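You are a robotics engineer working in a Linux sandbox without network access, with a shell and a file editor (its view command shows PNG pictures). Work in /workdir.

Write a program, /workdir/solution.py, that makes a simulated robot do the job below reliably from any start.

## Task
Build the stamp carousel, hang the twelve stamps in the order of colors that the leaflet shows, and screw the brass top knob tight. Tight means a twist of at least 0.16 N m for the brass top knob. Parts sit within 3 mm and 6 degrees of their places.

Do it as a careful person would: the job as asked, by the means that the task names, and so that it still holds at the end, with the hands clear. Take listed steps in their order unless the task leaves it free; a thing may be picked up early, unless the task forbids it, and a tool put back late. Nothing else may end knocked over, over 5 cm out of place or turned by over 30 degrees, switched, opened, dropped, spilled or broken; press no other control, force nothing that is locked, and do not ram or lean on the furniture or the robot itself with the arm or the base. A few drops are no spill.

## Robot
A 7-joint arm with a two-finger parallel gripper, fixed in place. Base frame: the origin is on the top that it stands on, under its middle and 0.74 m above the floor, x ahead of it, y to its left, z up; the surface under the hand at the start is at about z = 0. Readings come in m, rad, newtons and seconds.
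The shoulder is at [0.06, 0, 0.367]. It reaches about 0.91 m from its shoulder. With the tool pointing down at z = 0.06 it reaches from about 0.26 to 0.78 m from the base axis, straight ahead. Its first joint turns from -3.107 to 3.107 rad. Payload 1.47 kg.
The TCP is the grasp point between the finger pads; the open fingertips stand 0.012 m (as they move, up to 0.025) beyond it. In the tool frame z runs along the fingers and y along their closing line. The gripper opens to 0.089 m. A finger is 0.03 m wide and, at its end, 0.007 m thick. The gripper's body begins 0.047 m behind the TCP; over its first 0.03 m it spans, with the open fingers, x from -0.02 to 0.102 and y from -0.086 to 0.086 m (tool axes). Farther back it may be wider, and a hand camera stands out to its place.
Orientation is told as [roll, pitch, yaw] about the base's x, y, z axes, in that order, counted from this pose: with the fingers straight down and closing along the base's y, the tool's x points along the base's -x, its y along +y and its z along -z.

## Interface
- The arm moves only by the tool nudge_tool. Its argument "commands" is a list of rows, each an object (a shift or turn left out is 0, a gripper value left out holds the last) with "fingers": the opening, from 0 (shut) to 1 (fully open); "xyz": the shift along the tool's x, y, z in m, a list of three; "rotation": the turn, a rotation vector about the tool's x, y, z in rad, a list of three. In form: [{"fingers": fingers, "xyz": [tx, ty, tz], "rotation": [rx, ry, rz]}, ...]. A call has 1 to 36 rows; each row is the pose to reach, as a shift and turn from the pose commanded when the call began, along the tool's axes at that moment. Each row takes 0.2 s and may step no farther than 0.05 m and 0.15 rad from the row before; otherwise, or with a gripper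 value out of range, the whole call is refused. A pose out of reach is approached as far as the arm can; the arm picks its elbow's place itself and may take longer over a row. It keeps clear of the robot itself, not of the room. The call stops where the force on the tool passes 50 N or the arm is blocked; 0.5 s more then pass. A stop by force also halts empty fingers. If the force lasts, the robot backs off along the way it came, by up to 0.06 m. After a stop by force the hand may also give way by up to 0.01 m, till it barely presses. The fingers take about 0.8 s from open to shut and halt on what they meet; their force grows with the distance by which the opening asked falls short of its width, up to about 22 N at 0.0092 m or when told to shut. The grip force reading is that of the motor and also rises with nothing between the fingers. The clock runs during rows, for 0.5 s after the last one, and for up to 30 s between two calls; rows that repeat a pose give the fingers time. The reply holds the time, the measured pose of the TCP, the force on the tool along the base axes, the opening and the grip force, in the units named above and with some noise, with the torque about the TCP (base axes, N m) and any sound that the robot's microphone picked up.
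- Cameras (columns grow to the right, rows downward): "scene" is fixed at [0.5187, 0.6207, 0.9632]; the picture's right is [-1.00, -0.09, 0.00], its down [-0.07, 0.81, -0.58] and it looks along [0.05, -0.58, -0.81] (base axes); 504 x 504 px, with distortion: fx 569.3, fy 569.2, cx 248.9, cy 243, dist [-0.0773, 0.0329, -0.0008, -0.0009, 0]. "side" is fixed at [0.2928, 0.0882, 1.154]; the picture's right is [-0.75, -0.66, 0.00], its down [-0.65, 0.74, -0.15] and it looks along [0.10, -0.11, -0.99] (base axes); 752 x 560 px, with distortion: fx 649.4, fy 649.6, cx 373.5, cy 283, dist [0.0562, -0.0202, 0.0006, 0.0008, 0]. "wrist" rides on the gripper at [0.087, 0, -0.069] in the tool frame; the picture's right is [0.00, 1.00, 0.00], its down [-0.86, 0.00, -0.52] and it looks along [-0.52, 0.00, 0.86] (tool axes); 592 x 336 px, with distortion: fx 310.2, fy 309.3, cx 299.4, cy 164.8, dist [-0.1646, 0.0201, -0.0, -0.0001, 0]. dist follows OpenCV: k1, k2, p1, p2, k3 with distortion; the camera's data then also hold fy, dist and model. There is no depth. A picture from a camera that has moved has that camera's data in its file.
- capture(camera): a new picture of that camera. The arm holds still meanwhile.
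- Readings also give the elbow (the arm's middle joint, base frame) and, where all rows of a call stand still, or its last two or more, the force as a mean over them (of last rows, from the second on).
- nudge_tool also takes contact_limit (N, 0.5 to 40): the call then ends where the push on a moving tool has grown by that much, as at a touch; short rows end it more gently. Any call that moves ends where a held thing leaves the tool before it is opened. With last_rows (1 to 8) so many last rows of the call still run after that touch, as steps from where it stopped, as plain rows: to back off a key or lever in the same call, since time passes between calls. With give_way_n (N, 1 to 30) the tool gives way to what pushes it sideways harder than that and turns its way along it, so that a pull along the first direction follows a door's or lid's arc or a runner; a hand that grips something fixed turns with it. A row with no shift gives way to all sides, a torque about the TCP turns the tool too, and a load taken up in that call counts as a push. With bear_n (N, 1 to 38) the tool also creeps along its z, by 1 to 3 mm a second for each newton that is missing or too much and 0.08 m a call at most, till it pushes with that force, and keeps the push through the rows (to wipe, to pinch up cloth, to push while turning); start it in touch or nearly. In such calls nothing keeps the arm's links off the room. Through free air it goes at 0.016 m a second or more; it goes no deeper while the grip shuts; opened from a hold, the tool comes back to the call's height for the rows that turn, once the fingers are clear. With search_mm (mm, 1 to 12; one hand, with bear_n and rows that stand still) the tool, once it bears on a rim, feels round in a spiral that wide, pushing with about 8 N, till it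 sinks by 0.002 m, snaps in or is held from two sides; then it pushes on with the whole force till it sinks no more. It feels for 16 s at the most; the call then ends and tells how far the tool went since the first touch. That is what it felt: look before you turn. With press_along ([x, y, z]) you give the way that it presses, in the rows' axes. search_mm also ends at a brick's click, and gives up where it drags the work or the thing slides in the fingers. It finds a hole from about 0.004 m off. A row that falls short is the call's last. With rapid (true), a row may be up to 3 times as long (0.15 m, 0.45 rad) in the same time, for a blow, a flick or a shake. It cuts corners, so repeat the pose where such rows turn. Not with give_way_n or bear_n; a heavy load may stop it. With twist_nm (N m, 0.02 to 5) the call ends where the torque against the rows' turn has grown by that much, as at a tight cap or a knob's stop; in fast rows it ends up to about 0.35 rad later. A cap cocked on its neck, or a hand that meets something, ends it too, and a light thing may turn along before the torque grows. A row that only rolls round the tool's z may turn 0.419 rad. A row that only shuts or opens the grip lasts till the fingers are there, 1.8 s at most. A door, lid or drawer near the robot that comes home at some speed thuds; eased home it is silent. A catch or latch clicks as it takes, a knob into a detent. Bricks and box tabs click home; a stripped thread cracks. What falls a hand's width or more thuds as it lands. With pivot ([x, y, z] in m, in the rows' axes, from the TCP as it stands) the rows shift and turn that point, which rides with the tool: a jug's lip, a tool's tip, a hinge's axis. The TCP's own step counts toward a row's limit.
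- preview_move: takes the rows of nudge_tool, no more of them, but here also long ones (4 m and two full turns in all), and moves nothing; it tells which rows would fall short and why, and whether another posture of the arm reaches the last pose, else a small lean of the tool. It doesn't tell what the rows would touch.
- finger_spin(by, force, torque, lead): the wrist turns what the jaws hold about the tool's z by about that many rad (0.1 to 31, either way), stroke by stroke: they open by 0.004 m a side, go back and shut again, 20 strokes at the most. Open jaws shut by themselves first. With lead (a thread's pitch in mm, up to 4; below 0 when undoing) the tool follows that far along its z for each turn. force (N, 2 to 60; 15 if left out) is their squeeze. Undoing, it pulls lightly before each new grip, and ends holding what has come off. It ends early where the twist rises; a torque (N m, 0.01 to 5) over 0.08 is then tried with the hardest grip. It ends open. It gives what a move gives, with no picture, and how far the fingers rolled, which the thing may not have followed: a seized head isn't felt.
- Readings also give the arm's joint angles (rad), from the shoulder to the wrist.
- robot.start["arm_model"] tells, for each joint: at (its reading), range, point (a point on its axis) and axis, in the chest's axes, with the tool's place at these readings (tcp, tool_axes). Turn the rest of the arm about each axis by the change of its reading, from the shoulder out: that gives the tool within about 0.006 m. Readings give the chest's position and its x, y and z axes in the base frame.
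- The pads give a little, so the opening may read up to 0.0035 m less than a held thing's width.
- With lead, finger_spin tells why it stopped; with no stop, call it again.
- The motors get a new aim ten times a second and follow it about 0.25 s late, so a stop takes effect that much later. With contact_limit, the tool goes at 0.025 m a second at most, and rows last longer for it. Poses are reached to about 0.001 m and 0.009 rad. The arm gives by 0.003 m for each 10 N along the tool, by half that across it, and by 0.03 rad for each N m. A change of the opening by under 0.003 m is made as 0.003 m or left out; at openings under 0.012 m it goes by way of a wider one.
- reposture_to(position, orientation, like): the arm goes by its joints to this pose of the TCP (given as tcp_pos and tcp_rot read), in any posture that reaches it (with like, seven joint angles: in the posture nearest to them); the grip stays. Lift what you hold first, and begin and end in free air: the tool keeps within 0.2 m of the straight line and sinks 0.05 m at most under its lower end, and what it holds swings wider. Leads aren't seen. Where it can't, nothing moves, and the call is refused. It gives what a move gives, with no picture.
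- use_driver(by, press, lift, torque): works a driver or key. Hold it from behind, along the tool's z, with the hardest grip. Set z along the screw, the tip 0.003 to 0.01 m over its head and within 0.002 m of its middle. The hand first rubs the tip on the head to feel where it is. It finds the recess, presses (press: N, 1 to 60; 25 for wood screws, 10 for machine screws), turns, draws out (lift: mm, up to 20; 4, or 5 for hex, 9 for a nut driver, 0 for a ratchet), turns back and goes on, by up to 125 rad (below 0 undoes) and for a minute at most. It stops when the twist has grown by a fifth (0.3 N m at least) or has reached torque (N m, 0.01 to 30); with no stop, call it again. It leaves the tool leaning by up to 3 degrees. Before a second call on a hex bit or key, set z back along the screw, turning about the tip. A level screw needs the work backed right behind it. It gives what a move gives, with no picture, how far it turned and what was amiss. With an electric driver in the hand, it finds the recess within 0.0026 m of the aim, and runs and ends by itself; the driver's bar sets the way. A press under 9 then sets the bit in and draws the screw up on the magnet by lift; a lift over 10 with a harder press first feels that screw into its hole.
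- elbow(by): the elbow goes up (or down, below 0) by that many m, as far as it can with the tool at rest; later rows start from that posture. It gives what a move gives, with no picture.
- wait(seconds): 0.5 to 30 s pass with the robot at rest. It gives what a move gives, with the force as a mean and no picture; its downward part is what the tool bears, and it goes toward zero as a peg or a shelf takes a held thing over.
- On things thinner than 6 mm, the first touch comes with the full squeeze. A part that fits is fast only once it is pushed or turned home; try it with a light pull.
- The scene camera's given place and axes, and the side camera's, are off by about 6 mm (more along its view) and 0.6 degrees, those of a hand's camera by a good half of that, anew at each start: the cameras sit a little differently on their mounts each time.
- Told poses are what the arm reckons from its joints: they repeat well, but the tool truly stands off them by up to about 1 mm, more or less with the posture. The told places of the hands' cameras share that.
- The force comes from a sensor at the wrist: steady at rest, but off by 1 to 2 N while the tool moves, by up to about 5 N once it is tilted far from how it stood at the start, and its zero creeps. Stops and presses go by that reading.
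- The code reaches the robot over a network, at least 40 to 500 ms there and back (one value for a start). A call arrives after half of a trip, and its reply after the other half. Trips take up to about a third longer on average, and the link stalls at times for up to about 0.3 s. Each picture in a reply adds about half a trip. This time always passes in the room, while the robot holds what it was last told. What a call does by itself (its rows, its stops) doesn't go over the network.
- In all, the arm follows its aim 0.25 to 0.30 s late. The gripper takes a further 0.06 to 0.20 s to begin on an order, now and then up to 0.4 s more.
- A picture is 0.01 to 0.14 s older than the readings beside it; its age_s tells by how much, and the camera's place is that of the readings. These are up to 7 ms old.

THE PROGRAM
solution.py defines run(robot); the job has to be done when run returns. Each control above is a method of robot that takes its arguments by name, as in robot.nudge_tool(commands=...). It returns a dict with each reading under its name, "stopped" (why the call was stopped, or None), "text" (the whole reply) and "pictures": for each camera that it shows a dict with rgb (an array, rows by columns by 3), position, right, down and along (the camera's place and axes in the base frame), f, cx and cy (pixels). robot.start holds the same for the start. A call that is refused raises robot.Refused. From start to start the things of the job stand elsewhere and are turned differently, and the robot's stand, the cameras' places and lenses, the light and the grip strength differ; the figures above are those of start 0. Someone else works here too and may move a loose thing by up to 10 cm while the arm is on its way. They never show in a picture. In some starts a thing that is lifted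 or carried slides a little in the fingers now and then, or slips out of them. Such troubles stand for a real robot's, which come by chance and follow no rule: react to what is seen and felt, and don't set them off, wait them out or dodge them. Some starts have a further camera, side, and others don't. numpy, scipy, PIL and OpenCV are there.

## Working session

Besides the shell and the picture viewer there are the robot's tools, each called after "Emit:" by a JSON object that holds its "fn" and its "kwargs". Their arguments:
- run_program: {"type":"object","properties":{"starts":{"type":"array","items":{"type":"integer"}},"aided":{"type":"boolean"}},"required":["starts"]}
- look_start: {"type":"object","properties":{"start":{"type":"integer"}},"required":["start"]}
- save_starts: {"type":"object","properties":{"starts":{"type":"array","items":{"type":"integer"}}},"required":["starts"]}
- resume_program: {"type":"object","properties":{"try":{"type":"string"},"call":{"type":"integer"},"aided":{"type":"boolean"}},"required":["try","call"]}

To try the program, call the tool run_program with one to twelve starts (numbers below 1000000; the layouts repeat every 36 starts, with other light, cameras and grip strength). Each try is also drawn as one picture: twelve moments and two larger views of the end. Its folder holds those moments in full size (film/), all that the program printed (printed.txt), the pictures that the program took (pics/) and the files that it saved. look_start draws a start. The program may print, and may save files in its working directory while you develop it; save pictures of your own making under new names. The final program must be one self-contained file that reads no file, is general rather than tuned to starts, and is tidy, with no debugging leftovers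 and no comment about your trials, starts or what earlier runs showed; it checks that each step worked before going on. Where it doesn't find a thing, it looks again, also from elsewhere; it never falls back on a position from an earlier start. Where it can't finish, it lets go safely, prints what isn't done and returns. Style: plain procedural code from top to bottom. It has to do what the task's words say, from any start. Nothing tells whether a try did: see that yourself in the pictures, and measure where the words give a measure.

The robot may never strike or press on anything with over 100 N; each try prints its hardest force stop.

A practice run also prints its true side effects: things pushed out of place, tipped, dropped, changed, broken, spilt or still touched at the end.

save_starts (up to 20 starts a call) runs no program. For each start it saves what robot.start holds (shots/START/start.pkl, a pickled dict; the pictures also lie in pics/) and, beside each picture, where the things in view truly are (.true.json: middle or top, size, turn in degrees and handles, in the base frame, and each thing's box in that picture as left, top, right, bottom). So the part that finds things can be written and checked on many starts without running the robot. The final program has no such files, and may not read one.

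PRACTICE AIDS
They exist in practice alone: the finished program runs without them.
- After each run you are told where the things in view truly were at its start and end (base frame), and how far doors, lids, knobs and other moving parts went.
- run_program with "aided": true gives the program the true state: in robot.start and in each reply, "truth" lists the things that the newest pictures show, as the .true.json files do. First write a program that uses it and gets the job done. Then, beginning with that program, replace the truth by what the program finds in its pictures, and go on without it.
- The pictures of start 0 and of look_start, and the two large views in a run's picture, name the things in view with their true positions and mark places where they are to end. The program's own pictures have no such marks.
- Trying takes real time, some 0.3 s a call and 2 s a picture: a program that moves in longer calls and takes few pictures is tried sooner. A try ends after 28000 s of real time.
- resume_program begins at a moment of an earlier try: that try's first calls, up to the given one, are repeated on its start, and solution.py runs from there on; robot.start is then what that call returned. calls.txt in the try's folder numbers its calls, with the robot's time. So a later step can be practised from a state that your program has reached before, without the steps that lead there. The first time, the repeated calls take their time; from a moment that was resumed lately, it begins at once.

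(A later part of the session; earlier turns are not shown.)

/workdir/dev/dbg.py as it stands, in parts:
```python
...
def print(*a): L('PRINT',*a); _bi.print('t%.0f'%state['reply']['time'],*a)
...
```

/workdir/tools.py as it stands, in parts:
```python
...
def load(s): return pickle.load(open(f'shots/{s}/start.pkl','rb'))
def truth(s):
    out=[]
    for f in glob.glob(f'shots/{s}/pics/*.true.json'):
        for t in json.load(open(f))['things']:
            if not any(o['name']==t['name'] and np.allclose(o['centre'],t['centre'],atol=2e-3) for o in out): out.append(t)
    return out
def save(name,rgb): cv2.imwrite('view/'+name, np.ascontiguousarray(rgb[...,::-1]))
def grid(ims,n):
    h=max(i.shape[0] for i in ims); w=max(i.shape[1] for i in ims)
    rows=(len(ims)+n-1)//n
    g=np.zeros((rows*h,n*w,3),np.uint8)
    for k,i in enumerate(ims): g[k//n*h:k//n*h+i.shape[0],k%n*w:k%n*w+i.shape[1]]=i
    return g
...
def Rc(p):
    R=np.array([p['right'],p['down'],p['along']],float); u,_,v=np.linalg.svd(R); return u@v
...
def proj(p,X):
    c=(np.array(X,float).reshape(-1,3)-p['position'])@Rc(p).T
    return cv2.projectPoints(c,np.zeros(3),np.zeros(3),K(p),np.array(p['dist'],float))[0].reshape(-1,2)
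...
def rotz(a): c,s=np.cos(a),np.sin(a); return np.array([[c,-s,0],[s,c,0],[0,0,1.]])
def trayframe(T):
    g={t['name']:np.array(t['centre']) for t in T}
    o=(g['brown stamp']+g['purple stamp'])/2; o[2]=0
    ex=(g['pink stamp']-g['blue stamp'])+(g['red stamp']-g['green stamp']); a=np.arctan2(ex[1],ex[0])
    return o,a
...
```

Emit:
{"fn": "run_program", "kwargs": {"starts": [0,1,3,4,6,7,10,13], "aided": true}}

```text
start 0: the program ran to its end; ended at 716 s after 295 calls; force stops 0; side effects: sc grey is still touched; picture: runs/013_start0/film.png
truly, at the start (base frame, m): carousel stand middle [0.441, -0.002, 0.115], turned -99.0 degrees; long sleeve middle [0.229, -0.086, 0.029], turned -136.0 degrees; large stamp rack middle [0.756, 0.172, 0.014], turned -149.0 degrees; red stamp middle [0.22, -0.268, 0.032], turned -136.0 degrees; orange stamp middle [0.308, -0.269, 0.032], turned -136.0 degrees; yellow stamp middle [0.266, -0.137, 0.032], turned -136.0 degrees; green stamp middle [0.354, -0.138, 0.032], turned -136.0 degrees; teal stamp middle [0.177, -0.223, 0.032], turned -136.0 degrees; blue stamp middle [0.397, -0.182, 0.032], turned -136.0 degrees; purple stamp middle [0.265, -0.224, 0.032], turned -136.0 degrees; pink stamp middle [0.264, -0.312, 0.032], turned -136.0 degrees; long sleeve middle [0.172, -0.142, 0.029], turned -136.0 degrees; small stamp rack middle [0.571, 0.204, 0.014], turned -149.0 degrees; black stamp middle [0.352, -0.226, 0.032], turned -136.0 degrees; white stamp middle [0.221, -0.18, 0.032], turned -136.0 degrees; brown stamp middle [0.309, -0.181, 0.032], turned -136.0 degrees
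truly, at the end (base frame, m): carousel stand middle [0.44, -0.003, 0.115], turned -100.0 degrees; long sleeve middle [0.44, -0.003, 0.047], turned -164.0 degrees; large stamp rack middle [0.44, -0.003, 0.082], turned 168.0 degrees; red stamp middle [0.379, 0.008, 0.066], turned 34.0 degrees; orange stamp middle [0.388, -0.039, 0.068], turned -11.0 degrees; yellow stamp middle [0.428, -0.066, 0.069], turned 71.0 degrees; green stamp middle [0.475, -0.056, 0.069], turned 83.0 degrees; teal stamp middle [0.502, -0.017, 0.069], turned -170.0 degrees; blue stamp middle [0.493, 0.03, 0.068], turned -150.0 degrees; purple stamp middle [0.454, 0.058, 0.067], turned -146.0 degrees; pink stamp middle [0.406, 0.049, 0.066], turned -41.0 degrees; long sleeve middle [0.44, -0.003, 0.117], turned -21.0 degrees; small stamp rack middle [0.44, -0.004, 0.152], turned -53.0 degrees; black stamp middle [0.408, -0.029, 0.138], turned -26.0 degrees; white stamp middle [0.465, -0.037, 0.139], turned 134.0 degrees; brown stamp middle [0.473, 0.02, 0.138], turned -149.0 degrees
t672 Trouble: the stamp for slot 4 of the small rack didn't go into its slot.
t680 Trouble: the stamp for slot 4 of the small rack didn't go into its slot.
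t689 Trouble: the stamp for slot 4 of the small rack didn't go into its slot.
t698 Trouble: the stamp for slot 4 of the small rack didn't go into its slot.
t707 Trouble: the stamp for slot 4 of the small rack didn't go into its slot.
t716 Trouble: the stamp for slot 4 of the small rack didn't go into its slot.
t716 Not done: the stamp for slot 4 of the small rack didn't go into its slot.

start 1: the program ran to its end; ended at 150 s after 55 calls; force stops 0; side effects: sc sleeve is still touched; picture: runs/013_start1/film.png
truly, at the start (base frame, m): carousel stand middle [0.446, -0.353, 0.115], turned -177.0 degrees; long sleeve middle [0.2, -0.234, 0.029], turned -180.0 degrees; large stamp rack middle [0.769, -0.363, 0.014], turned 175.0 degrees; red stamp middle [0.068, -0.359, 0.032], turned -180.0 degrees; orange stamp middle [0.13, -0.421, 0.032], turned -180.0 degrees; yellow stamp middle [0.191, -0.296, 0.032], turned -180.0 degrees; green stamp middle [0.254, -0.358, 0.032], turned -180.0 degrees; teal stamp middle [0.067, -0.297, 0.032], turned -180.0 degrees; blue stamp middle [0.254, -0.42, 0.032], turned -180.0 degrees; purple stamp middle [0.13, -0.359, 0.032], turned -180.0 degrees; pink stamp middle [0.068, -0.421, 0.032], turned -180.0 degrees; long sleeve middle [0.12, -0.235, 0.029], turned -180.0 degrees; small stamp rack middle [0.639, -0.228, 0.014], turned 175.0 degrees; black stamp middle [0.192, -0.42, 0.032], turned -180.0 degrees; white stamp middle [0.129, -0.297, 0.032], turned -180.0 degrees; brown stamp middle [0.192, -0.358, 0.032], turned -180.0 degrees
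truly, at the end (base frame, m): carousel stand middle [0.446, -0.353, 0.115], turned -177.0 degrees; long sleeve middle [0.518, -0.138, 0.076], turned 20.0 degrees; large stamp rack middle [0.769, -0.363, 0.014], turned 175.0 degrees; red stamp middle [0.068, -0.359, 0.032], turned -180.0 degrees; orange stamp middle [0.13, -0.421, 0.032], turned -180.0 degrees; yellow stamp middle [0.191, -0.296, 0.032], turned -180.0 degrees; green stamp middle [0.254, -0.358, 0.032], turned -180.0 degrees; teal stamp middle [0.067, -0.297, 0.032], turned -180.0 degrees; blue stamp middle [0.254, -0.42, 0.032], turned -180.0 degrees; purple stamp middle [0.13, -0.359, 0.032], turned -180.0 degrees; pink stamp middle [0.068, -0.421, 0.032], turned -180.0 degrees; long sleeve middle [0.12, -0.235, 0.029], turned -180.0 degrees; small stamp rack middle [0.639, -0.228, 0.014], turned 175.0 degrees; black stamp middle [0.192, -0.42, 0.032], turned -180.0 degrees; white stamp middle [0.129, -0.297, 0.032], turned -180.0 degrees; brown stamp middle [0.192, -0.358, 0.032], turned -180.0 degrees
t111 ['heard: thud']
t111 Trouble: the long sleeve slipped out of the fingers.
t150 Trouble: there is no room to put the long sleeve down.
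t150 Trouble: there is no room to put the long sleeve down.
t150 Trouble: there is no room to put the long sleeve down.
t150 Trouble: there is no room to put the long sleeve down.
t150 Trouble: there is no room to put the long sleeve down.
t150 Not done: there is no room to put the long sleeve down.

start 3: the program ran to its end; ended at 246 s after 111 calls; force stops 2, the hardest at 50 N; side effects: sc large is still touched; picture: runs/013_start3/film.png
truly, at the start (base frame, m): carousel stand middle [0.503, 0.027, 0.115], turned -139.0 degrees; long sleeve middle [0.274, -0.062, 0.029], turned -135.0 degrees; large stamp rack middle [0.762, 0.262, 0.014], turned -130.0 degrees; red stamp middle [0.267, -0.243, 0.032], turned -135.0 degrees; orange stamp middle [0.355, -0.243, 0.032], turned -135.0 degrees; yellow stamp middle [0.311, -0.112, 0.032], turned -135.0 degrees; green stamp middle [0.399, -0.112, 0.032], turned -135.0 degrees; teal stamp middle [0.223, -0.199, 0.032], turned -135.0 degrees; blue stamp middle [0.443, -0.156, 0.032], turned -135.0 degrees; purple stamp middle [0.311, -0.199, 0.032], turned -135.0 degrees; pink stamp middle [0.311, -0.287, 0.032], turned -135.0 degrees; long sleeve middle [0.217, -0.118, 0.029], turned -135.0 degrees; small stamp rack middle [0.577, 0.231, 0.014], turned -130.0 degrees; black stamp middle [0.399, -0.199, 0.032], turned -135.0 degrees; white stamp middle [0.267, -0.156, 0.032], turned -135.0 degrees; brown stamp middle [0.355, -0.156, 0.032], turned -135.0 degrees
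truly, at the end (base frame, m): carousel stand middle [0.503, 0.027, 0.115], turned -139.0 degrees; long sleeve middle [0.503, 0.027, 0.047], turned -125.0 degrees; large stamp rack middle [0.616, 0.014, 0.379], turned 52.0 degrees; red stamp middle [0.267, -0.243, 0.032], turned -135.0 degrees; orange stamp middle [0.355, -0.243, 0.032], turned -135.0 degrees; yellow stamp middle [0.311, -0.112, 0.032], turned -135.0 degrees; green stamp middle [0.399, -0.112, 0.032], turned -135.0 degrees; teal stamp middle [0.223, -0.199, 0.032], turned -135.0 degrees; blue stamp middle [0.443, -0.156, 0.032], turned -135.0 degrees; purple stamp middle [0.311, -0.199, 0.032], turned -135.0 degrees; pink stamp middle [0.311, -0.287, 0.032], turned -135.0 degrees; long sleeve middle [0.217, -0.118, 0.029], turned -135.0 degrees; small stamp rack middle [0.577, 0.231, 0.014], turned -130.0 degrees; black stamp middle [0.399, -0.199, 0.032], turned -135.0 degrees; white stamp middle [0.267, -0.156, 0.032], turned -135.0 degrees; brown stamp middle [0.355, -0.156, 0.032], turned -135.0 degrees
t158 Trouble: the arm was stopped on its way: stopped in row 5: the force on the tool passed its limit at 50 N (the readings are from after the stop); the commanded pose is now the measured one.
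t176 Trouble: the arm was stopped on its way: stopped in row 5: the arm was blocked; the commanded pose is now the measured one.
t193 Trouble: the arm was stopped on its way: stopped in row 5: the arm was blocked; the commanded pose is now the measured one.
t210 Trouble: the arm was stopped on its way: stopped in row 5: the arm was blocked; the commanded pose is now the measured one.
t228 Trouble: the arm was stopped on its way: stopped in row 5: the arm was blocked; the commanded pose is now the measured one.
t246 Trouble: the arm was stopped on its way: stopped in row 5: the force on the tool passed its limit at 50 N (the readings are from after the stop); the commanded pose is now the measured one.
t246 Not done: the arm was stopped on its way: stopped in row 5: the force on the tool passed its limit at 50 N (the readings are from after the stop); the commanded pose is now the measured one.

start 4: the program ran to its end; ended at 286 s after 114 calls; force stops 1, the hardest at 50 N; side effects: sc large is still touched; picture: runs/013_start4/film.png
truly, at the start (base frame, m): carousel stand middle [0.4, -0.366, 0.115], turned -177.0 degrees; long sleeve middle [0.2, -0.237, 0.029], turned -180.0 degrees; large stamp rack middle [0.738, -0.368, 0.014], turned 171.0 degrees; red stamp middle [0.067, -0.361, 0.032], turned -180.0 degrees; orange stamp middle [0.129, -0.423, 0.032], turned -180.0 degrees; yellow stamp middle [0.191, -0.299, 0.032], turned -180.0 degrees; green stamp middle [0.253, -0.361, 0.032], turned -180.0 degrees; teal stamp middle [0.067, -0.299, 0.032], turned -180.0 degrees; blue stamp middle [0.253, -0.423, 0.032], turned -180.0 degrees; purple stamp middle [0.129, -0.361, 0.032], turned -180.0 degrees; pink stamp middle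 [0.067, -0.423, 0.032], turned -180.0 degrees; long sleeve middle [0.12, -0.237, 0.029], turned -180.0 degrees; small stamp rack middle [0.616, -0.224, 0.014], turned 171.0 degrees; black stamp middle [0.191, -0.423, 0.032], turned -180.0 degrees; white stamp middle [0.129, -0.299, 0.032], turned -180.0 degrees; brown stamp middle [0.191, -0.361, 0.032], turned -180.0 degrees
truly, at the end (base frame, m): carousel stand middle [0.398, -0.366, 0.115], turned -177.0 degrees; long sleeve middle [0.398, -0.366, 0.047], turned -177.0 degrees; large stamp rack middle [0.443, -0.468, 0.37], turned -10.0 degrees; red stamp middle [0.067, -0.361, 0.032], turned -180.0 degrees; orange stamp middle [0.129, -0.423, 0.032], turned -180.0 degrees; yellow stamp middle [0.191, -0.299, 0.032], turned -180.0 degrees; green stamp middle [0.253, -0.361, 0.032], turned -180.0 degrees; teal stamp middle [0.067, -0.299, 0.032], turned -180.0 degrees; blue stamp middle [0.253, -0.423, 0.032], turned -180.0 degrees; purple stamp middle [0.129, -0.361, 0.032], turned -180.0 degrees; pink stamp middle [0.067, -0.423, 0.032], turned -180.0 degrees; long sleeve middle [0.12, -0.237, 0.029], turned -180.0 degrees; small stamp rack middle [0.616, -0.224, 0.014], turned 171.0 degrees; black stamp middle [0.191, -0.423, 0.032], turned -180.0 degrees; white stamp middle [0.129, -0.299, 0.032], turned -180.0 degrees; brown stamp middle [0.191, -0.361, 0.032], turned -180.0 degrees
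t200 Trouble: the arm was stopped on its way: stopped in row 3: the arm was blocked; the commanded pose is now the measured one.
t216 Trouble: the arm was stopped on its way: stopped in row 3: the arm was blocked; the commanded pose is now the measured one.
t233 Trouble: the arm was stopped on its way: stopped in row 3: the arm was blocked; the commanded pose is now the measured one.
t250 Trouble: the arm was stopped on its way: stopped in row 3: the arm was blocked; the commanded pose is now the measured one.
t267 Trouble: the arm was stopped on its way: stopped in row 3: the arm was blocked; the commanded pose is now the measured one.
t286 Trouble: the arm was stopped on its way: stopped in row 3: the arm was blocked; the commanded pose is now the measured one.
t286 Not done: the arm was stopped on its way: stopped in row 3: the arm was blocked; the commanded pose is now the measured one.

start 6: the program ran to its end; ended at 648 s after 279 calls; force stops 0; side effects: none; picture: runs/013_start6/film.png
truly, at the start (base frame, m): carousel stand middle [0.473, 0.089, 0.115], turned -144.0 degrees; long sleeve middle [0.274, 0.009, 0.029], turned -135.0 degrees; large stamp rack middle [0.789, 0.312, 0.014], turned -126.0 degrees; red stamp middle [0.267, -0.173, 0.032], turned -135.0 degrees; orange stamp middle [0.355, -0.173, 0.032], turned -135.0 degrees; yellow stamp middle [0.311, -0.041, 0.032], turned -135.0 degrees; green stamp middle [0.399, -0.041, 0.032], turned -135.0 degrees; teal stamp middle [0.223, -0.129, 0.032], turned -135.0 degrees; blue stamp middle [0.443, -0.085, 0.032], turned -135.0 degrees; purple stamp middle [0.311, -0.129, 0.032], turned -135.0 degrees; pink stamp middle [0.311, -0.216, 0.032], turned -135.0 degrees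; long sleeve middle [0.217, -0.047, 0.029], turned -135.0 degrees; small stamp rack middle [0.607, 0.267, 0.014], turned -126.0 degrees; black stamp middle [0.399, -0.129, 0.032], turned -135.0 degrees; white stamp middle [0.267, -0.085, 0.032], turned -135.0 degrees; brown stamp middle [0.355, -0.085, 0.032], turned -135.0 degrees
truly, at the end (base frame, m): carousel stand middle [0.473, 0.089, 0.115], turned -144.0 degrees; long sleeve middle [0.473, 0.089, 0.047], turned -177.0 degrees; large stamp rack middle [0.473, 0.089, 0.082], turned 179.0 degrees; red stamp middle [0.411, 0.088, 0.068], turned -43.0 degrees; orange stamp middle [0.429, 0.044, 0.069], turned 1.0 degrees; yellow stamp middle [0.473, 0.025, 0.069], turned 42.0 degrees; green stamp middle [0.518, 0.043, 0.069], turned 92.0 degrees; teal stamp middle [0.535, 0.087, 0.068], turned -174.0 degrees; blue stamp middle [0.519, 0.132, 0.067], turned -136.0 degrees; purple stamp middle [0.475, 0.151, 0.066], turned -138.0 degrees; pink stamp middle [0.429, 0.133, 0.066], turned -46.0 degrees; long sleeve middle [0.473, 0.089, 0.117], turned -118.0 degrees; small stamp rack middle [0.474, 0.089, 0.152], turned -86.0 degrees; black stamp middle [0.433, 0.084, 0.138], turned -55.0 degrees; white stamp middle [0.477, 0.047, 0.139], turned 77.0 degrees; brown stamp middle [0.515, 0.091, 0.138], turned 139.0 degrees
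t648 Not done: the arm was stopped on its way: stopped in row 8: the arm was blocked (hand on something outside); the commanded pose is now the measured one.

start 7: the program ran to its end; ended at 267 s after 109 calls; force stops 0; side effects: sc large is still touched; picture: runs/013_start7/film.png
truly, at the start (base frame, m): carousel stand middle [0.477, -0.04, 0.115], turned -160.0 degrees; long sleeve middle [0.238, -0.097, 0.029], turned -135.0 degrees; large stamp rack middle [0.712, 0.194, 0.014], turned -142.0 degrees; red stamp middle [0.232, -0.279, 0.032], turned -135.0 degrees; orange stamp middle [0.32, -0.279, 0.032], turned -135.0 degrees; yellow stamp middle [0.276, -0.147, 0.032], turned -135.0 degrees; green stamp middle [0.363, -0.147, 0.032], turned -135.0 degrees; teal stamp middle [0.188, -0.235, 0.032], turned -135.0 degrees; blue stamp middle [0.407, -0.191, 0.032], turned -135.0 degrees; purple stamp middle [0.276, -0.235, 0.032], turned -135.0 degrees; pink stamp middle [0.276, -0.322, 0.032], turned -135.0 degrees; long sleeve middle [0.182, -0.153, 0.029], turned -135.0 degrees; small stamp rack middle [0.525, 0.201, 0.014], turned -142.0 degrees; black stamp middle [0.363, -0.235, 0.032], turned -135.0 degrees; white stamp middle [0.232, -0.191, 0.032], turned -135.0 degrees; brown stamp middle [0.32, -0.191, 0.032], turned -135.0 degrees
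truly, at the end (base frame, m): carousel stand middle [0.477, -0.04, 0.115], turned -160.0 degrees; long sleeve middle [0.477, -0.04, 0.047], turned -126.0 degrees; large stamp rack middle [0.582, -0.075, 0.374], turned 41.0 degrees; red stamp middle [0.232, -0.279, 0.032], turned -135.0 degrees; orange stamp middle [0.32, -0.279, 0.032], turned -135.0 degrees; yellow stamp middle [0.276, -0.147, 0.032], turned -135.0 degrees; green stamp middle [0.364, -0.147, 0.032], turned -135.0 degrees; teal stamp middle [0.188, -0.235, 0.032], turned -135.0 degrees; blue stamp middle [0.408, -0.191, 0.032], turned -135.0 degrees; purple stamp middle [0.276, -0.235, 0.032], turned -135.0 degrees; pink stamp middle [0.276, -0.322, 0.032], turned -135.0 degrees; long sleeve middle [0.182, -0.153, 0.029], turned -135.0 degrees; small stamp rack middle [0.525, 0.201, 0.014], turned -142.0 degrees; black stamp middle [0.364, -0.235, 0.032], turned -135.0 degrees; white stamp middle [0.232, -0.191, 0.032], turned -135.0 degrees; brown stamp middle [0.32, -0.191, 0.032], turned -135.0 degrees
t168 Trouble: the arm was stopped on its way: stopped in row 4: the arm was blocked; the commanded pose is now the measured one.
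t188 Trouble: the arm was stopped on its way: stopped in row 4: the arm was blocked; the commanded pose is now the measured one.
t207 Trouble: the arm was stopped on its way: stopped in row 4: the arm was blocked (forearm on something outside); the commanded pose is now the measured one.
t226 Trouble: the arm was stopped on its way: stopped in row 4: the arm was blocked; the commanded pose is now the measured one.
t247 Trouble: the arm was stopped on its way: stopped in row 4: the arm was blocked; the commanded pose is now the measured one.
t267 Trouble: the arm was stopped on its way: stopped in row 4: the arm was blocked; the commanded pose is now the measured one.
t267 Not done: the arm was stopped on its way: stopped in row 4: the arm was blocked; the commanded pose is now the measured one.

start 10: the program ran to its end; ended at 680 s after 294 calls; force stops 0; side effects: none; picture: runs/013_start10/film.png
truly, at the start (base frame, m): carousel stand middle [0.464, 0.031, 0.115], turned -135.0 degrees; long sleeve middle [0.238, -0.026, 0.029], turned -135.0 degrees; large stamp rack middle [0.695, 0.26, 0.014], turned -136.0 degrees; red stamp middle [0.232, -0.208, 0.032], turned -135.0 degrees; orange stamp middle [0.32, -0.208, 0.032], turned -135.0 degrees; yellow stamp middle [0.276, -0.076, 0.032], turned -135.0 degrees; green stamp middle [0.363, -0.076, 0.032], turned -135.0 degrees; teal stamp middle [0.188, -0.164, 0.032], turned -135.0 degrees; blue stamp middle [0.407, -0.12, 0.032], turned -135.0 degrees; purple stamp middle [0.276, -0.164, 0.032], turned -135.0 degrees; pink stamp middle [0.276, -0.252, 0.032], turned -135.0 degrees; long sleeve middle [0.182, -0.083, 0.029], turned -135.0 degrees; small stamp rack middle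 [0.507, 0.247, 0.014], turned -136.0 degrees; black stamp middle [0.363, -0.164, 0.032], turned -135.0 degrees; white stamp middle [0.232, -0.12, 0.032], turned -135.0 degrees; brown stamp middle [0.32, -0.12, 0.032], turned -135.0 degrees
truly, at the end (base frame, m): carousel stand middle [0.464, 0.031, 0.115], turned -135.0 degrees; long sleeve middle [0.464, 0.031, 0.047], turned -164.0 degrees; large stamp rack middle [0.464, 0.032, 0.082], turned -144.0 degrees; red stamp middle [0.402, 0.04, 0.067], turned 36.0 degrees; orange stamp middle [0.414, -0.006, 0.069], turned -8.0 degrees; yellow stamp middle [0.454, -0.031, 0.069], turned 32.0 degrees; green stamp middle [0.501, -0.02, 0.069], turned -149.0 degrees; teal stamp middle [0.527, 0.021, 0.068], turned -154.0 degrees; blue stamp middle [0.514, 0.068, 0.067], turned -132.0 degrees; purple stamp middle [0.475, 0.092, 0.066], turned -146.0 degrees; pink stamp middle [0.428, 0.083, 0.066], turned -44.0 degrees; long sleeve middle [0.464, 0.031, 0.117], turned -23.0 degrees; small stamp rack middle [0.464, 0.031, 0.152], turned -96.0 degrees; black stamp middle [0.424, 0.034, 0.138], turned -70.0 degrees; white stamp middle [0.461, -0.01, 0.139], turned 80.0 degrees; brown stamp middle [0.504, 0.027, 0.138], turned 139.0 degrees
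t680 Not done: the arm was stopped on its way: stopped in row 17: the arm was blocked; the commanded pose is now the measured one.

start 13: the program ran to its end; ended at 1080 s after 407 calls; force stops 0; side effects: sc dish is still touched; picture: runs/013_start13/film.png
truly, at the start (base frame, m): carousel stand middle [0.544, 0.06, 0.115], turned -141.0 degrees; long sleeve middle [0.309, -0.026, 0.029], turned -135.0 degrees; large stamp rack middle [0.825, 0.262, 0.014], turned -133.0 degrees; red stamp middle [0.303, -0.208, 0.032], turned -135.0 degrees; orange stamp middle [0.39, -0.208, 0.032], turned -135.0 degrees; yellow stamp middle [0.346, -0.076, 0.032], turned -135.0 degrees; green stamp middle [0.434, -0.076, 0.032], turned -135.0 degrees; teal stamp middle [0.259, -0.164, 0.032], turned -135.0 degrees; blue stamp middle [0.478, -0.12, 0.032], turned -135.0 degrees; purple stamp middle [0.346, -0.164, 0.032], turned -135.0 degrees; pink stamp middle [0.346, -0.252, 0.032], turned -135.0 degrees; long sleeve middle [0.252, -0.083, 0.029], turned -135.0 degrees; small stamp rack middle [0.638, 0.24, 0.014], turned -133.0 degrees; black stamp middle [0.434, -0.164, 0.032], turned -135.0 degrees; white stamp middle [0.303, -0.12, 0.032], turned -135.0 degrees; brown stamp middle [0.39, -0.12, 0.032], turned -135.0 degrees
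truly, at the end (base frame, m): carousel stand middle [0.542, 0.06, 0.115], turned -141.0 degrees; long sleeve middle [0.542, 0.06, 0.047], turned -176.0 degrees; large stamp rack middle [0.542, 0.06, 0.082], turned 180.0 degrees; red stamp middle [0.48, 0.059, 0.068], turned 0.0 degrees; orange stamp middle [0.498, 0.015, 0.069], turned 2.0 degrees; yellow stamp middle [0.542, -0.004, 0.069], turned 47.0 degrees; green stamp middle [0.587, 0.015, 0.069], turned 89.0 degrees; teal stamp middle [0.606, 0.059, 0.068], turned -180.0 degrees; blue stamp middle [0.588, 0.103, 0.067], turned -151.0 degrees; purple stamp middle [0.543, 0.122, 0.066], turned -136.0 degrees; pink stamp middle [0.498, 0.104, 0.067], turned -44.0 degrees; long sleeve middle [0.542, 0.06, 0.117], turned -139.0 degrees; small stamp rack middle [0.543, 0.06, 0.152], turned -90.0 degrees; black stamp middle [0.502, 0.058, 0.138], turned -68.0 degrees; white stamp middle [0.544, 0.019, 0.139], turned 78.0 degrees; brown stamp middle [0.584, 0.059, 0.138], turned 161.0 degrees
t848 Trouble: the arm was stopped on its way: stopped in row 5: the arm was blocked (hand on something outside); the commanded pose is now the measured one.
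t894 Trouble: the arm was stopped on its way: stopped in row 3: the arm was blocked; the commanded pose is now the measured one.
t940 Trouble: the arm was stopped on its way: stopped in row 4: the arm was blocked (hand on something outside); the commanded pose is now the measured one.
t987 Trouble: the arm was stopped on its way: stopped in row 4: the arm was blocked (hand on something outside); the commanded pose is now the measured one.
t1033 Trouble: the arm was stopped on its way: stopped in row 3: the arm was blocked (hand on something outside); the commanded pose is now the measured one.
t1080 Trouble: the arm was stopped on its way: stopped in row 3: the arm was blocked; the commanded pose is now the measured one.
t1080 Not done: the arm was stopped on its way: stopped in row 3: the arm was blocked; the commanded pose is now the measured one.
```

```bash
cd /workdir; cat > dev/lg.sh <<'E'
#!/bin/bash
# lg.sh run pattern before after [nth]
f=/workdir/runs/$1/log.txt; n=$(grep -n -- "$2" $f | sed -n "${5:-1}p" | cut -d: -f1)
sed -n "$((n>$3 ? n-$3 : 1)),$((n+$4))p" $f | sed -e "s/the commanded pose is now the measured one//; s/stamp for slot /st/g; s/ of the \(.\)[a-z]* rack/\1/g; s/  */ /g" | cut -c1-${W:-230}
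E
chmod +x dev/lg.sh; for s in 3 4 7; do dev/lg.sh 013_start$s PRINT 12 0; echo; done; for s in 6 10 13; do dev/lg.sh 013_start$s PRINT 5 0; echo; done
```

```text
>> see_in_hand
<< see_in_hand in hand: 0.4132 [0. 0.0002 0. ] 0.4975 [ 0.0002 -0. 0.0003] 0.0085
>> measure_rod
 [48] nudge7 t148 [0.4815, 0.0652, 0.3511] [0.0, -0.05, -1.04] F [0.2, 0.2, -2.6] w 0.028 q [0.1, -0.2, 0.1, 2.2, -0.0, 1.1, -1.9]
 [49] picture v016 wrist true-held large stamp rack world [ 0.0001 0.0007 -0.0001] tool [0.0005 0.0004 0. ] {'size': [0.159, 0.159, 0.02], 'yaw': -180.0, 'tilt': 33, 'foot_top_z': [0.259, 0.396]}
 [50] nudge12 t151 [0.5361, 0.0562, 0.3497] [0.0, -0.06, -2.44] F [0.1, 0.2, -2.6] w 0.028 q [0.0, 0.1, 0.1, 1.9, -0.0, 1.2, -0.6]
 [51] picture v017 wrist true-held large stamp rack world [-0.0005 0.0002 0.0003] tool [-0.0002 -0.0005 -0.0003] {'size': [0.159, 0.159, 0.02], 'yaw': 100.0, 'tilt': 33, 'foot_top_z': [0.258, 0.395]}
 [52] nudge5 t153 [0.5477, 0.1178, 0.3864] [-0.0, -0.06, -2.04] F [0.0, 0.0, -2.4] w 0.028 q [0.1, 0.1, 0.2, 1.7, -0.1, 1.3, -0.8]
 [53] picture v018 wrist true-held large stamp rack world [ 0.0001 -0.0001 0.0006] tool [-0. 0.0002 -0.0006] {'size': [0.159, 0.159, 0.02], 'yaw': 123.0, 'tilt': 33, 'foot_top_z': [0.295, 0.431]}
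 [54] nudge12 t156 [0.6001, -0.001, 0.3866] [-0.0, -0.05, 2.85] F [0.3, 0.2, -2.3] w 0.028 q [0.0, 0.3, -0.0, 1.5, 0.0, 1.4, 0.3]
 [55] picture v019 wrist true-held large stamp rack world [-0. 0. 0.0004] tool [-0.0001 -0. -0.0004] {'size': [0.159, 0.159, 0.02], 'yaw': 43.0, 'tilt': 33, 'foot_top_z': [0.293, 0.432]}
 [56] nudge5 t158 [0.609, 0.0169, 0.403] [-0.0, -0.06, 3.02] F [0.2, 0.1, -2.2] w 0.028 q [0.0, 0.3, -0.0, 1.4, 0.0, 1.5, 0.2] stops so far: 1, the hardest at 50 N stopped in row 5: the force on the tool passed its limit at 50 N (
PRINT Trouble: the arm was stopped on its way: stopped in row 5: the force on the tool passed its limit at 50 N (the readings are from after the stop); .

>> see_in_hand
<< see_in_hand in hand: 0.4121 [-0. -0.0004 -0. ] 0.5710 [-0.0022 0.0002 0.002 ] -0.0027
>> measure_rod
 [49] nudge7 t189 [0.4189, -0.3253, 0.3508] [-0.0, -0.06, -1.92] F [0.1, -0.3, -3.2] w 0.0275 q [-0.7, 0.0, -0.0, 2.0, -0.1, 1.1, -1.9]
 [50] picture v016 wrist true-held large stamp rack world [-0.0001 0.0012 0.0019] tool [ 0.0009 -0.0005 -0.0019] {'size': [0.159, 0.159, 0.02], 'yaw': 128.0, 'tilt': 32, 'foot_top_z': [0.26, 0.396]}
 [51] nudge12 t193 [0.4456, -0.3761, 0.351] [-0.0, -0.05, 2.96] F [-0.1, -0.3, -3.0] w 0.0275 q [-0.6, 0.3, -0.1, 1.6, 0.0, 1.3, -0.6]
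 [52] picture v017 wrist true-held large stamp rack world [ 0.0018 -0.0008 0.0016] tool [ 0.0018 0.0005 -0.0017] {'size': [0.159, 0.159, 0.02], 'yaw': 48.0, 'tilt': 33, 'foot_top_z': [0.259, 0.396]}
 [53] nudge5 t195 [0.5018, -0.3458, 0.386] [0.0, -0.06, -2.92] F [0.1, -0.2, -2.9] w 0.0275 q [-0.6, 0.3, -0.1, 1.4, -0.0, 1.4, -0.9]
 [54] picture v018 wrist true-held large stamp rack world [0.0018 0.0004 0.0017] tool [ 0.0018 0. -0.0018] {'size': [0.159, 0.159, 0.02], 'yaw': 71.0, 'tilt': 32, 'foot_top_z': [0.295, 0.43]}
 [55] nudge12 t198 [0.4399, -0.4621, 0.3867] [0.0, -0.05, 1.97] F [0.1, -0.2, -2.8] w 0.0275 q [-0.7, 0.5, -0.2, 1.2, 0.1, 1.5, 0.2]
 [56] picture v019 wrist true-held large stamp rack world [ 0.0006 -0.0017 0.0019] tool [ 0.0017 0.0001 -0.002 ] {'size': [0.159, 0.159, 0.02], 'yaw': -9.0, 'tilt': 33, 'foot_top_z': [0.295, 0.432]}
 [57] nudge3 t200 [0.444, -0.4644, 0.3947] [0.0, -0.06, 1.99] F [0.1, -0.5, -2.7] w 0.0275 q [-0.7, 0.5, -0.2, 1.1, 0.1, 1.6, 0.2] the forearm leant on something, up to 25 N stops so far: 1 stopped in row 3: the arm was blocked; 
PRINT Trouble: the arm was stopped on its way: stopped in row 3: the arm was blocked; .

>> see_in_hand
<< see_in_hand in hand: 0.4755 [0. 0.0007 0. ] 0.5527 [-0.0007 0.0004 0.0009] 0.0119
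>> measure_rod
 [46] nudge7 t156 [0.4587, 0.0031, 0.352] [0.01, -0.06, -1.19] F [0.2, -0.2, -3.2] w 0.0281 q [0.1, -0.3, -0.0, 2.3, -0.1, 1.1, -1.9]
 [47] picture v016 wrist true-held large stamp rack world [0.0004 0.0012 0.0015] tool [ 0.0008 0.0009 -0.0015] {'size': [0.159, 0.159, 0.02], 'yaw': 172.0, 'tilt': 32, 'foot_top_z': [0.262, 0.397]}
 [48] nudge12 t160 [0.5126, -0.0157, 0.3503] [-0.0, -0.06, -2.6] F [0.2, -0.4, -3.1] w 0.0281 q [-0.0, -0.0, 0.0, 2.0, -0.0, 1.2, -0.6]
 [49] picture v017 wrist true-held large stamp rack world [0.0023 0.0005 0.0012] tool [ 0.0022 0.0008 -0.0013] {'size': [0.159, 0.159, 0.02], 'yaw': 92.0, 'tilt': 32, 'foot_top_z': [0.26, 0.395]}
 [50] nudge5 t162 [0.5331, 0.0455, 0.3868] [0.0, -0.06, -2.19] F [0.2, -0.5, -2.8] w 0.0281 q [0.0, 0.0, 0.1, 1.8, -0.0, 1.3, -0.8]
 [51] picture v018 wrist true-held large stamp rack world [0.0014 0.0006 0.0017] tool [ 0.0012 0.0008 -0.0018] {'size': [0.159, 0.159, 0.02], 'yaw': 115.0, 'tilt': 32, 'foot_top_z': [0.296, 0.431]}
 [52] nudge12 t166 [0.5675, -0.0833, 0.3864] [-0.0, -0.06, 2.69] F [0.2, -0.3, -2.7] w 0.0281 q [-0.1, 0.2, -0.1, 1.7, 0.0, 1.4, 0.3]
 [53] picture v019 wrist true-held large stamp rack world [ 0.0019 -0.0011 0.0021] tool [ 0.0021 0.0001 -0.0022] {'size': [0.159, 0.159, 0.02], 'yaw': 34.0, 'tilt': 33, 'foot_top_z': [0.295, 0.432]}
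 [54] nudge5 t168 [0.5744, -0.0724, 0.3964] [-0.0, -0.06, 2.79] F [0.5, -0.2, -3.0] w 0.0281 q [-0.1, 0.2, -0.1, 1.6, 0.0, 1.4, 0.2] the forearm leant on something, up to 36 N stops so far: 1 stopped in row 4: the arm was blocked;
PRINT Trouble: the arm was stopped on its way: stopped in row 4: the arm was blocked; .

 [275] nudge12 t642 [0.5748, 0.0704, 0.3865] [0.0, -0.05, 2.99] F [0.1, -0.4, 0.5] w 0.0888 q [0.2, 0.2, -0.1, 1.6, 0.0, 1.4, 0.3]
 [276] picture v063 wrist 
 [277] nudge5 t645 [0.5916, 0.1172, 0.4221] [-0.0, -0.06, -2.89] F [0.1, -0.7, 0.9] w 0.0888 q [0.3, 0.3, -0.0, 1.4, 0.0, 1.5, -0.0]
 [278] picture v064 wrist 
 [279] nudge12 t648 [0.5611, 0.0525, 0.4219] [-0.0, -0.05, 2.73] F [-0.2, -0.7, 0.6] w 0.0888 q [0.2, 0.1, -0.1, 1.6, 0.0, 1.4, 0.5] the wrist leant on something, up to 24 N stops so far: 1 stopped in row 8: the arm was blocked (h
PRINT Not done: the arm was stopped on its way: stopped in row 8: the arm was blocked (hand on something outside); .

 [290] nudge10 t671 [0.4781, 0.0459, 0.3069] [-0.0, -0.06, -2.42] F [-0.4, -0.4, 0.2] w 0.0888 q [0.4, -0.1, -0.3, 2.2, -0.1, 1.1, -0.6]
 [291] picture v070 wrist 
 [292] nudge12 t675 [0.4529, 0.0484, 0.3073] [0.0, -0.06, -1.02] F [-0.6, -0.6, 0.3] w 0.0888 q [0.6, -0.3, -0.4, 2.4, -0.2, 1.0, -1.8]
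 [293] picture v071 wrist 
 [294] nudge17 t680 [0.5718, 0.0546, 0.4219] [0.0, -0.05, -2.87] F [-0.9, -0.4, 0.1] w 0.0888 q [0.5, 0.2, -0.4, 1.6, 0.1, 1.5, -0.2] the wrist leant on something, up to 31 N stops so far: 1 stopped in row 17: the arm was blocked;
PRINT Not done: the arm was stopped on its way: stopped in row 17: the arm was blocked; .

 [298] nudge5 t839 [0.5812, 0.1511, 0.3858] [-0.0, -0.06, -1.97] F [0.0, 0.0, -1.2] w 0.0177 q [0.5, 0.3, -0.3, 1.5, 0.0, 1.4, -0.9]
 [299] picture v070 wrist 
 [300] nudge12 t843 [0.6387, 0.0353, 0.3871] [-0.0, -0.05, 2.9] F [-0.1, 0.2, -1.2] w 0.0177 q [0.4, 0.4, -0.5, 1.3, 0.2, 1.5, 0.2]
 [301] picture v071 wrist 
 [302] nudge5 t848 [0.6503, 0.0632, 0.4046] [0.0, -0.06, -3.12] F [-0.3, 0.6, -1.5] w 0.0177 q [0.4, 0.5, -0.4, 1.1, 0.2, 1.6, -0.0] the wrist leant on something, up to 74 N hardest press of base, trunk or arm so far: 35 N stops s
PRINT Trouble: the arm was stopped on its way: stopped in row 5: the arm was blocked (hand on something outside); .
```

View /workdir/runs/013_start10/film.png

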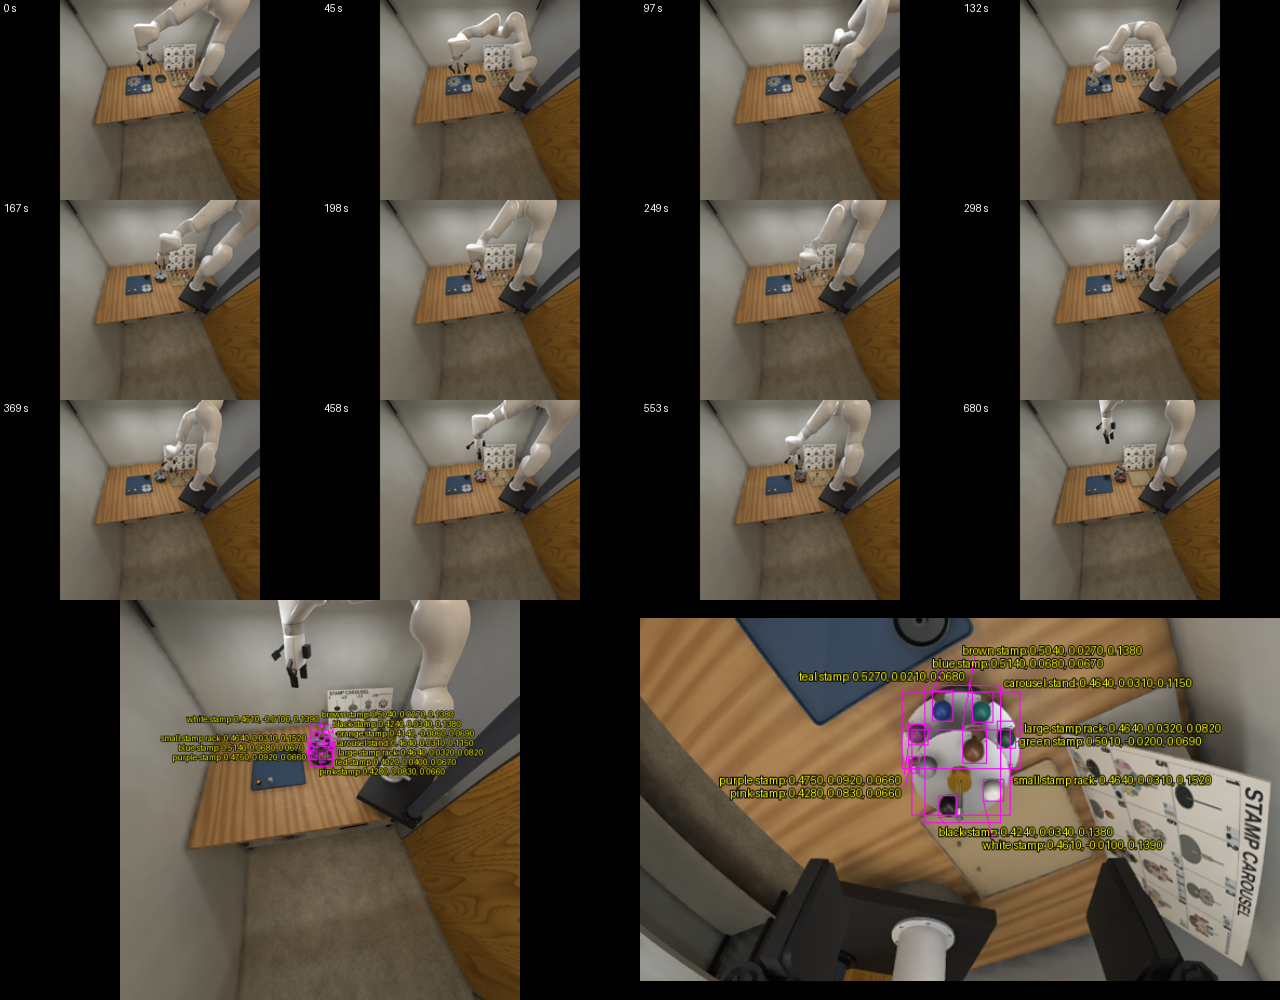

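```bash
cd /workdir && ls runs/013_start10/film | head -20; python - <<'E'
from tools import *
ims=[]
for s in (10,4,7,13,3,6):
    d=load(s); ims.append(cv2.resize(d['pictures']['scene']['rgb'],None,fx=0.8,fy=0.8))
    print(s,d['pictures']['scene']['position'],d['pictures']['scene']['along'], d['pictures'].get('side',{}).get('position'))
for s in (10,4,7):
    d=load(s); ims.append(cv2.resize(d['pictures']['side']['rgb'],None,fx=0.6,fy=0.6))
save('a.png',grid(ims,3))
E
```

```text
00_0s.png
01_45s.png
02_97s.png
03_132s.png
04_167s.png
05_198s.png
06_249s.png
07_298s.png
08_369s.png
09_458s.png
10_553s.png
11_680s.png
10 [0.0519 0.6473 0.7145] [ 0.3262 -0.4527 -0.8299] [0.4618 0.8156 0.8184]
4 [0.9013 0.2627 0.8396] [-0.4205 -0.5692 -0.7065] [0.5393 0.262  1.3832]
7 [-0.2051 -0.1086  0.9084] [ 0.5924  0.089  -0.8007] [0.5139 0.307  1.0957]
13 [ 0.2318 -0.0938  1.1124] [ 0.2839  0.088  -0.9548] [0.3082 0.6093 1.4008]
3 [0.35   0.4493 1.0865] [ 0.1437 -0.3563 -0.9232] [ 0.1288 -0.1182  1.0863]
6 [0.1535 0.2137 1.0916] [ 0.311  -0.1257 -0.9421] [0.44   0.8335 0.8619]
```

View /workdir/view/a.png

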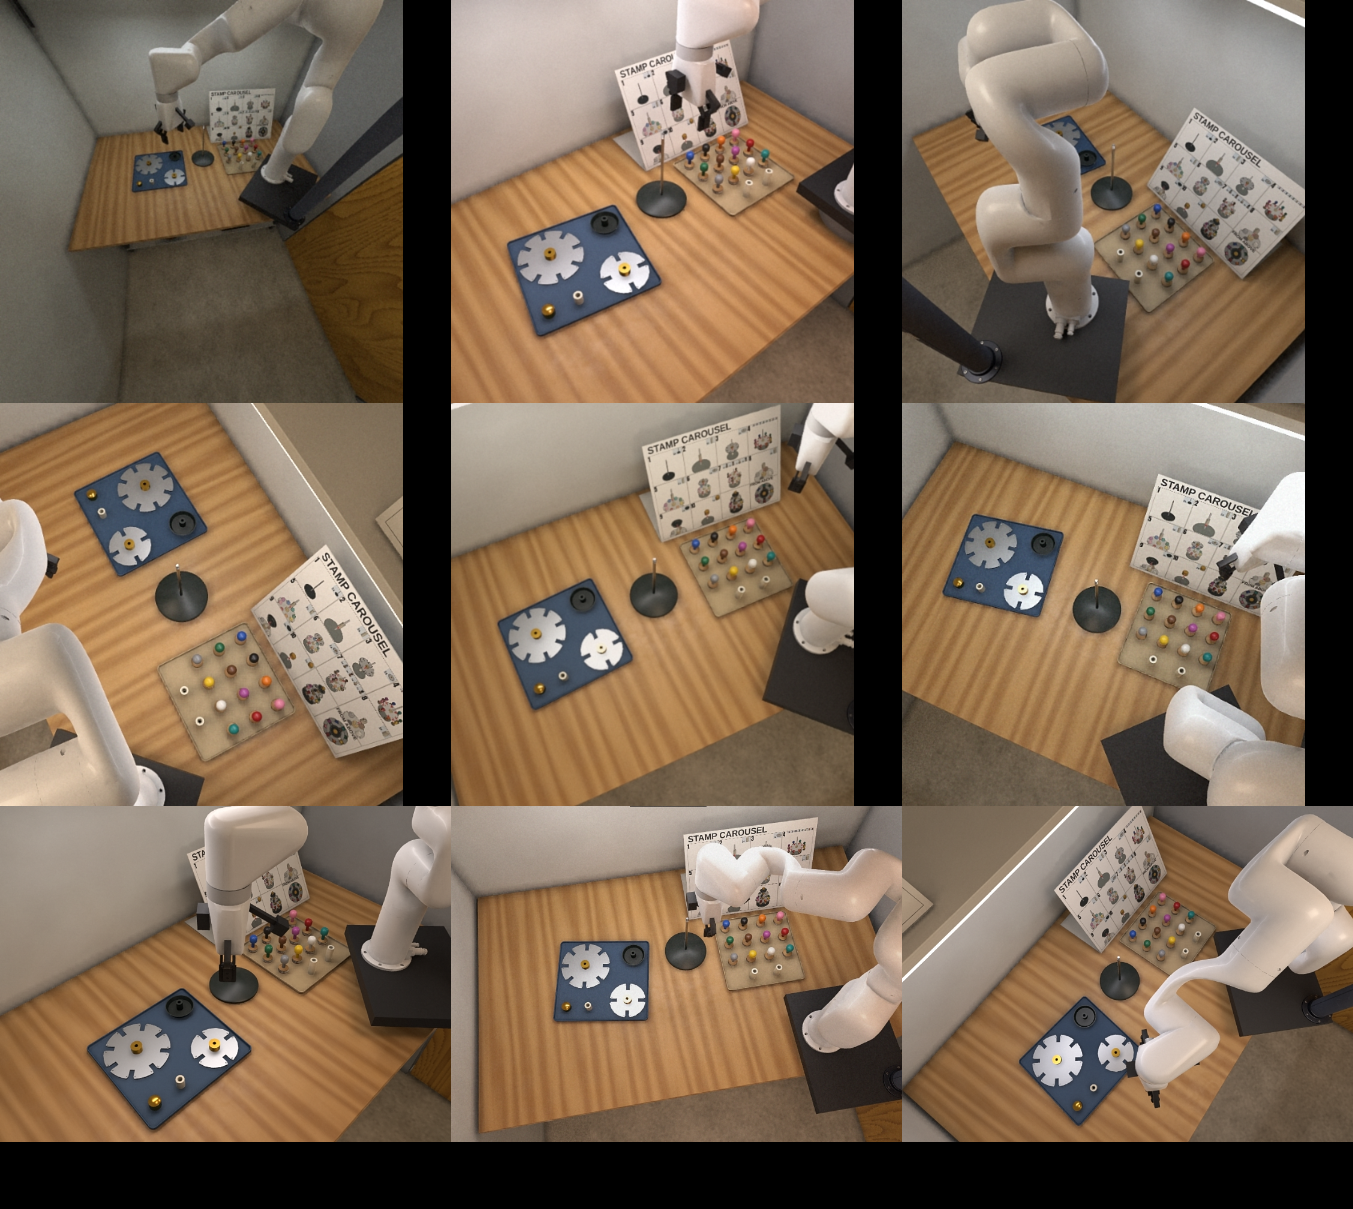

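```bash
cd /workdir && python - <<'E'
from tools import *
# accumulate brightness along lines parallel to table x in the (y,z) plane
ys=np.arange(-0.25,0.35,0.002); zs=np.arange(0.9,0.4,-0.002)
ims=[]
for s in range(36):
    d=load(s); T=truth(s)
    try: o,a=trayframe(T)
    except Exception as e: continue
    R=rotz(a)
    for n,p in d['pictures'].items():
        if n=='wrist': continue
        c=R.T@(np.array(p['position'])-o)
        if c[2]<0.95: continue
        Y,Z=np.meshgrid(ys,zs); acc=[]
        for x in np.linspace(-0.7,0.2,19):
            X=np.c_[np.full(Y.size,x),Y.ravel(),Z.ravel()]@R.T+o
            cam=(X-p['position'])@Rc(p).T; uv=cam[:,:2]/cam[:,2:]*p['f']+[p['cx'],p['cy']]
            h,w=p['rgb'].shape[:2]; ok=(cam[:,2]>0.05)&(uv[:,0]>0)&(uv[:,0]<w-1)&(uv[:,1]>0)&(uv[:,1]<h-1)
            uv[ok]=proj(p,X[ok]) if ok.any() else uv[ok]
            g=cv2.remap(p['rgb'].min(2).astype(np.float32),uv[:,0].reshape(Y.shape).astype(np.float32),uv[:,1].reshape(Y.shape).astype(np.float32),1); g[~ok.reshape(Y.shape)]=np.nan; acc.append(g)
        with np.errstate(all='ignore'):
            import warnings; warnings.simplefilter('ignore'); ims.append(np.nanmedian(acc,0))
A=np.array(ims); M=np.nanmean(A>235,0)/np.maximum(np.isfinite(A).mean(0),0.1); M=np.nan_to_num(M)
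i,j=np.unravel_index(np.argmax(M),M.shape); print(len(ims),ys[j],zs[i],M.max())
save('a.png',cv2.resize(np.dstack([np.clip(M/M.max()*255,0,255).astype(np.uint8)]*3),None,fx=2,fy=2))
for s,p in ((3,(0.609,0.017,0.403)),(4,(0.444,-0.464,0.395)),(7,(0.574,-0.072,0.396)),(6,(0.561,0.052,0.422)),(10,(0.572,0.055,0.422)),(13,(0.65,0.063,0.405)),(13,(0.44,-0.265,0.40))):
    T=truth(s); o,a=trayframe(T); st=[t['centre'] for t in T if 'stand' in t['name']][0]; print(s,(rotz(a).T@(np.array(p)-o)).round(3),(rotz(a).T@(np.array(st)-o)).round(3),(rotz(a).T@(np.array([0.06,0,0])-o)).round(3))
print([ (s,(rotz(trayframe(truth(s))[1]).T@(np.array([t['centre'] for t in truth(s) if 'stand' in t['name']][0])-trayframe(truth(s))[0])).round(2)[1]) for s in range(36) if s not in (20,27)])
E
```

```text
43 0.10000000000000031 0.6799999999999998 0.24137931034482762
3 [-0.333  0.056  0.403] [-0.265 -0.025  0.115] [ 0.069 -0.318  0.   ]
4 [-0.284  0.103  0.395] [-0.24   0.005  0.115] [ 0.1   -0.361  0.   ]
7 [-0.295  0.096  0.396] [-0.249  0.005  0.115] [ 0.017 -0.319  0.   ]
6 [-0.274  0.048  0.422] [-0.238 -0.04   0.115] [ 0.118 -0.268  0.   ]
10 [-0.333  0.056  0.422] [-0.24  -0.004  0.115] [ 0.067 -0.269  0.   ]
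13 [-0.344  0.055  0.405] [-0.267 -0.018  0.115] [ 0.117 -0.318  0.   ]
13 [0.036 0.138 0.4  ] [-0.267 -0.018  0.115] [ 0.117 -0.318  0.   ]
[(0, np.float64(-0.04)), (1, np.float64(-0.0)), (2, np.float64(-0.03)), (3, np.float64(-0.03)), (4, np.float64(0.0)), (5, np.float64(-0.03)), (6, np.float64(-0.04)), (7, np.float64(0.0)), (8, np.float64(-0.05)), (9, np.float64(-0.02)), (10, np.float64(-0.0)), (11, np.float64(-0.04)), (12, np.float64(-0.05)), (13, np.float64(-0.02)), (14, np.float64(-0.04)), (15, np.float64(-0.03)), (16, np.float64(-0.01)), (17, np.float64(-0.02)), (18, np.float64(-0.05)), (19, np.float64(-0.01)), (21, np.float64(-0.03)), (22, np.float64(-0.02)), (23, np.float64(-0.04)), (24, np.float64(-0.05)), (25, np.float64(0.0)), (26, np.float64(-0.04)), (28, np.float64(-0.03)), (29, np.float64(-0.05)), (30, np.float64(-0.0)), (31, np.float64(0.0)), (32, np.float64(-0.01)), (33, np.float64(-0.0)), (34, np.float64(-0.0)), (35, np.float64(-0.01))]
```

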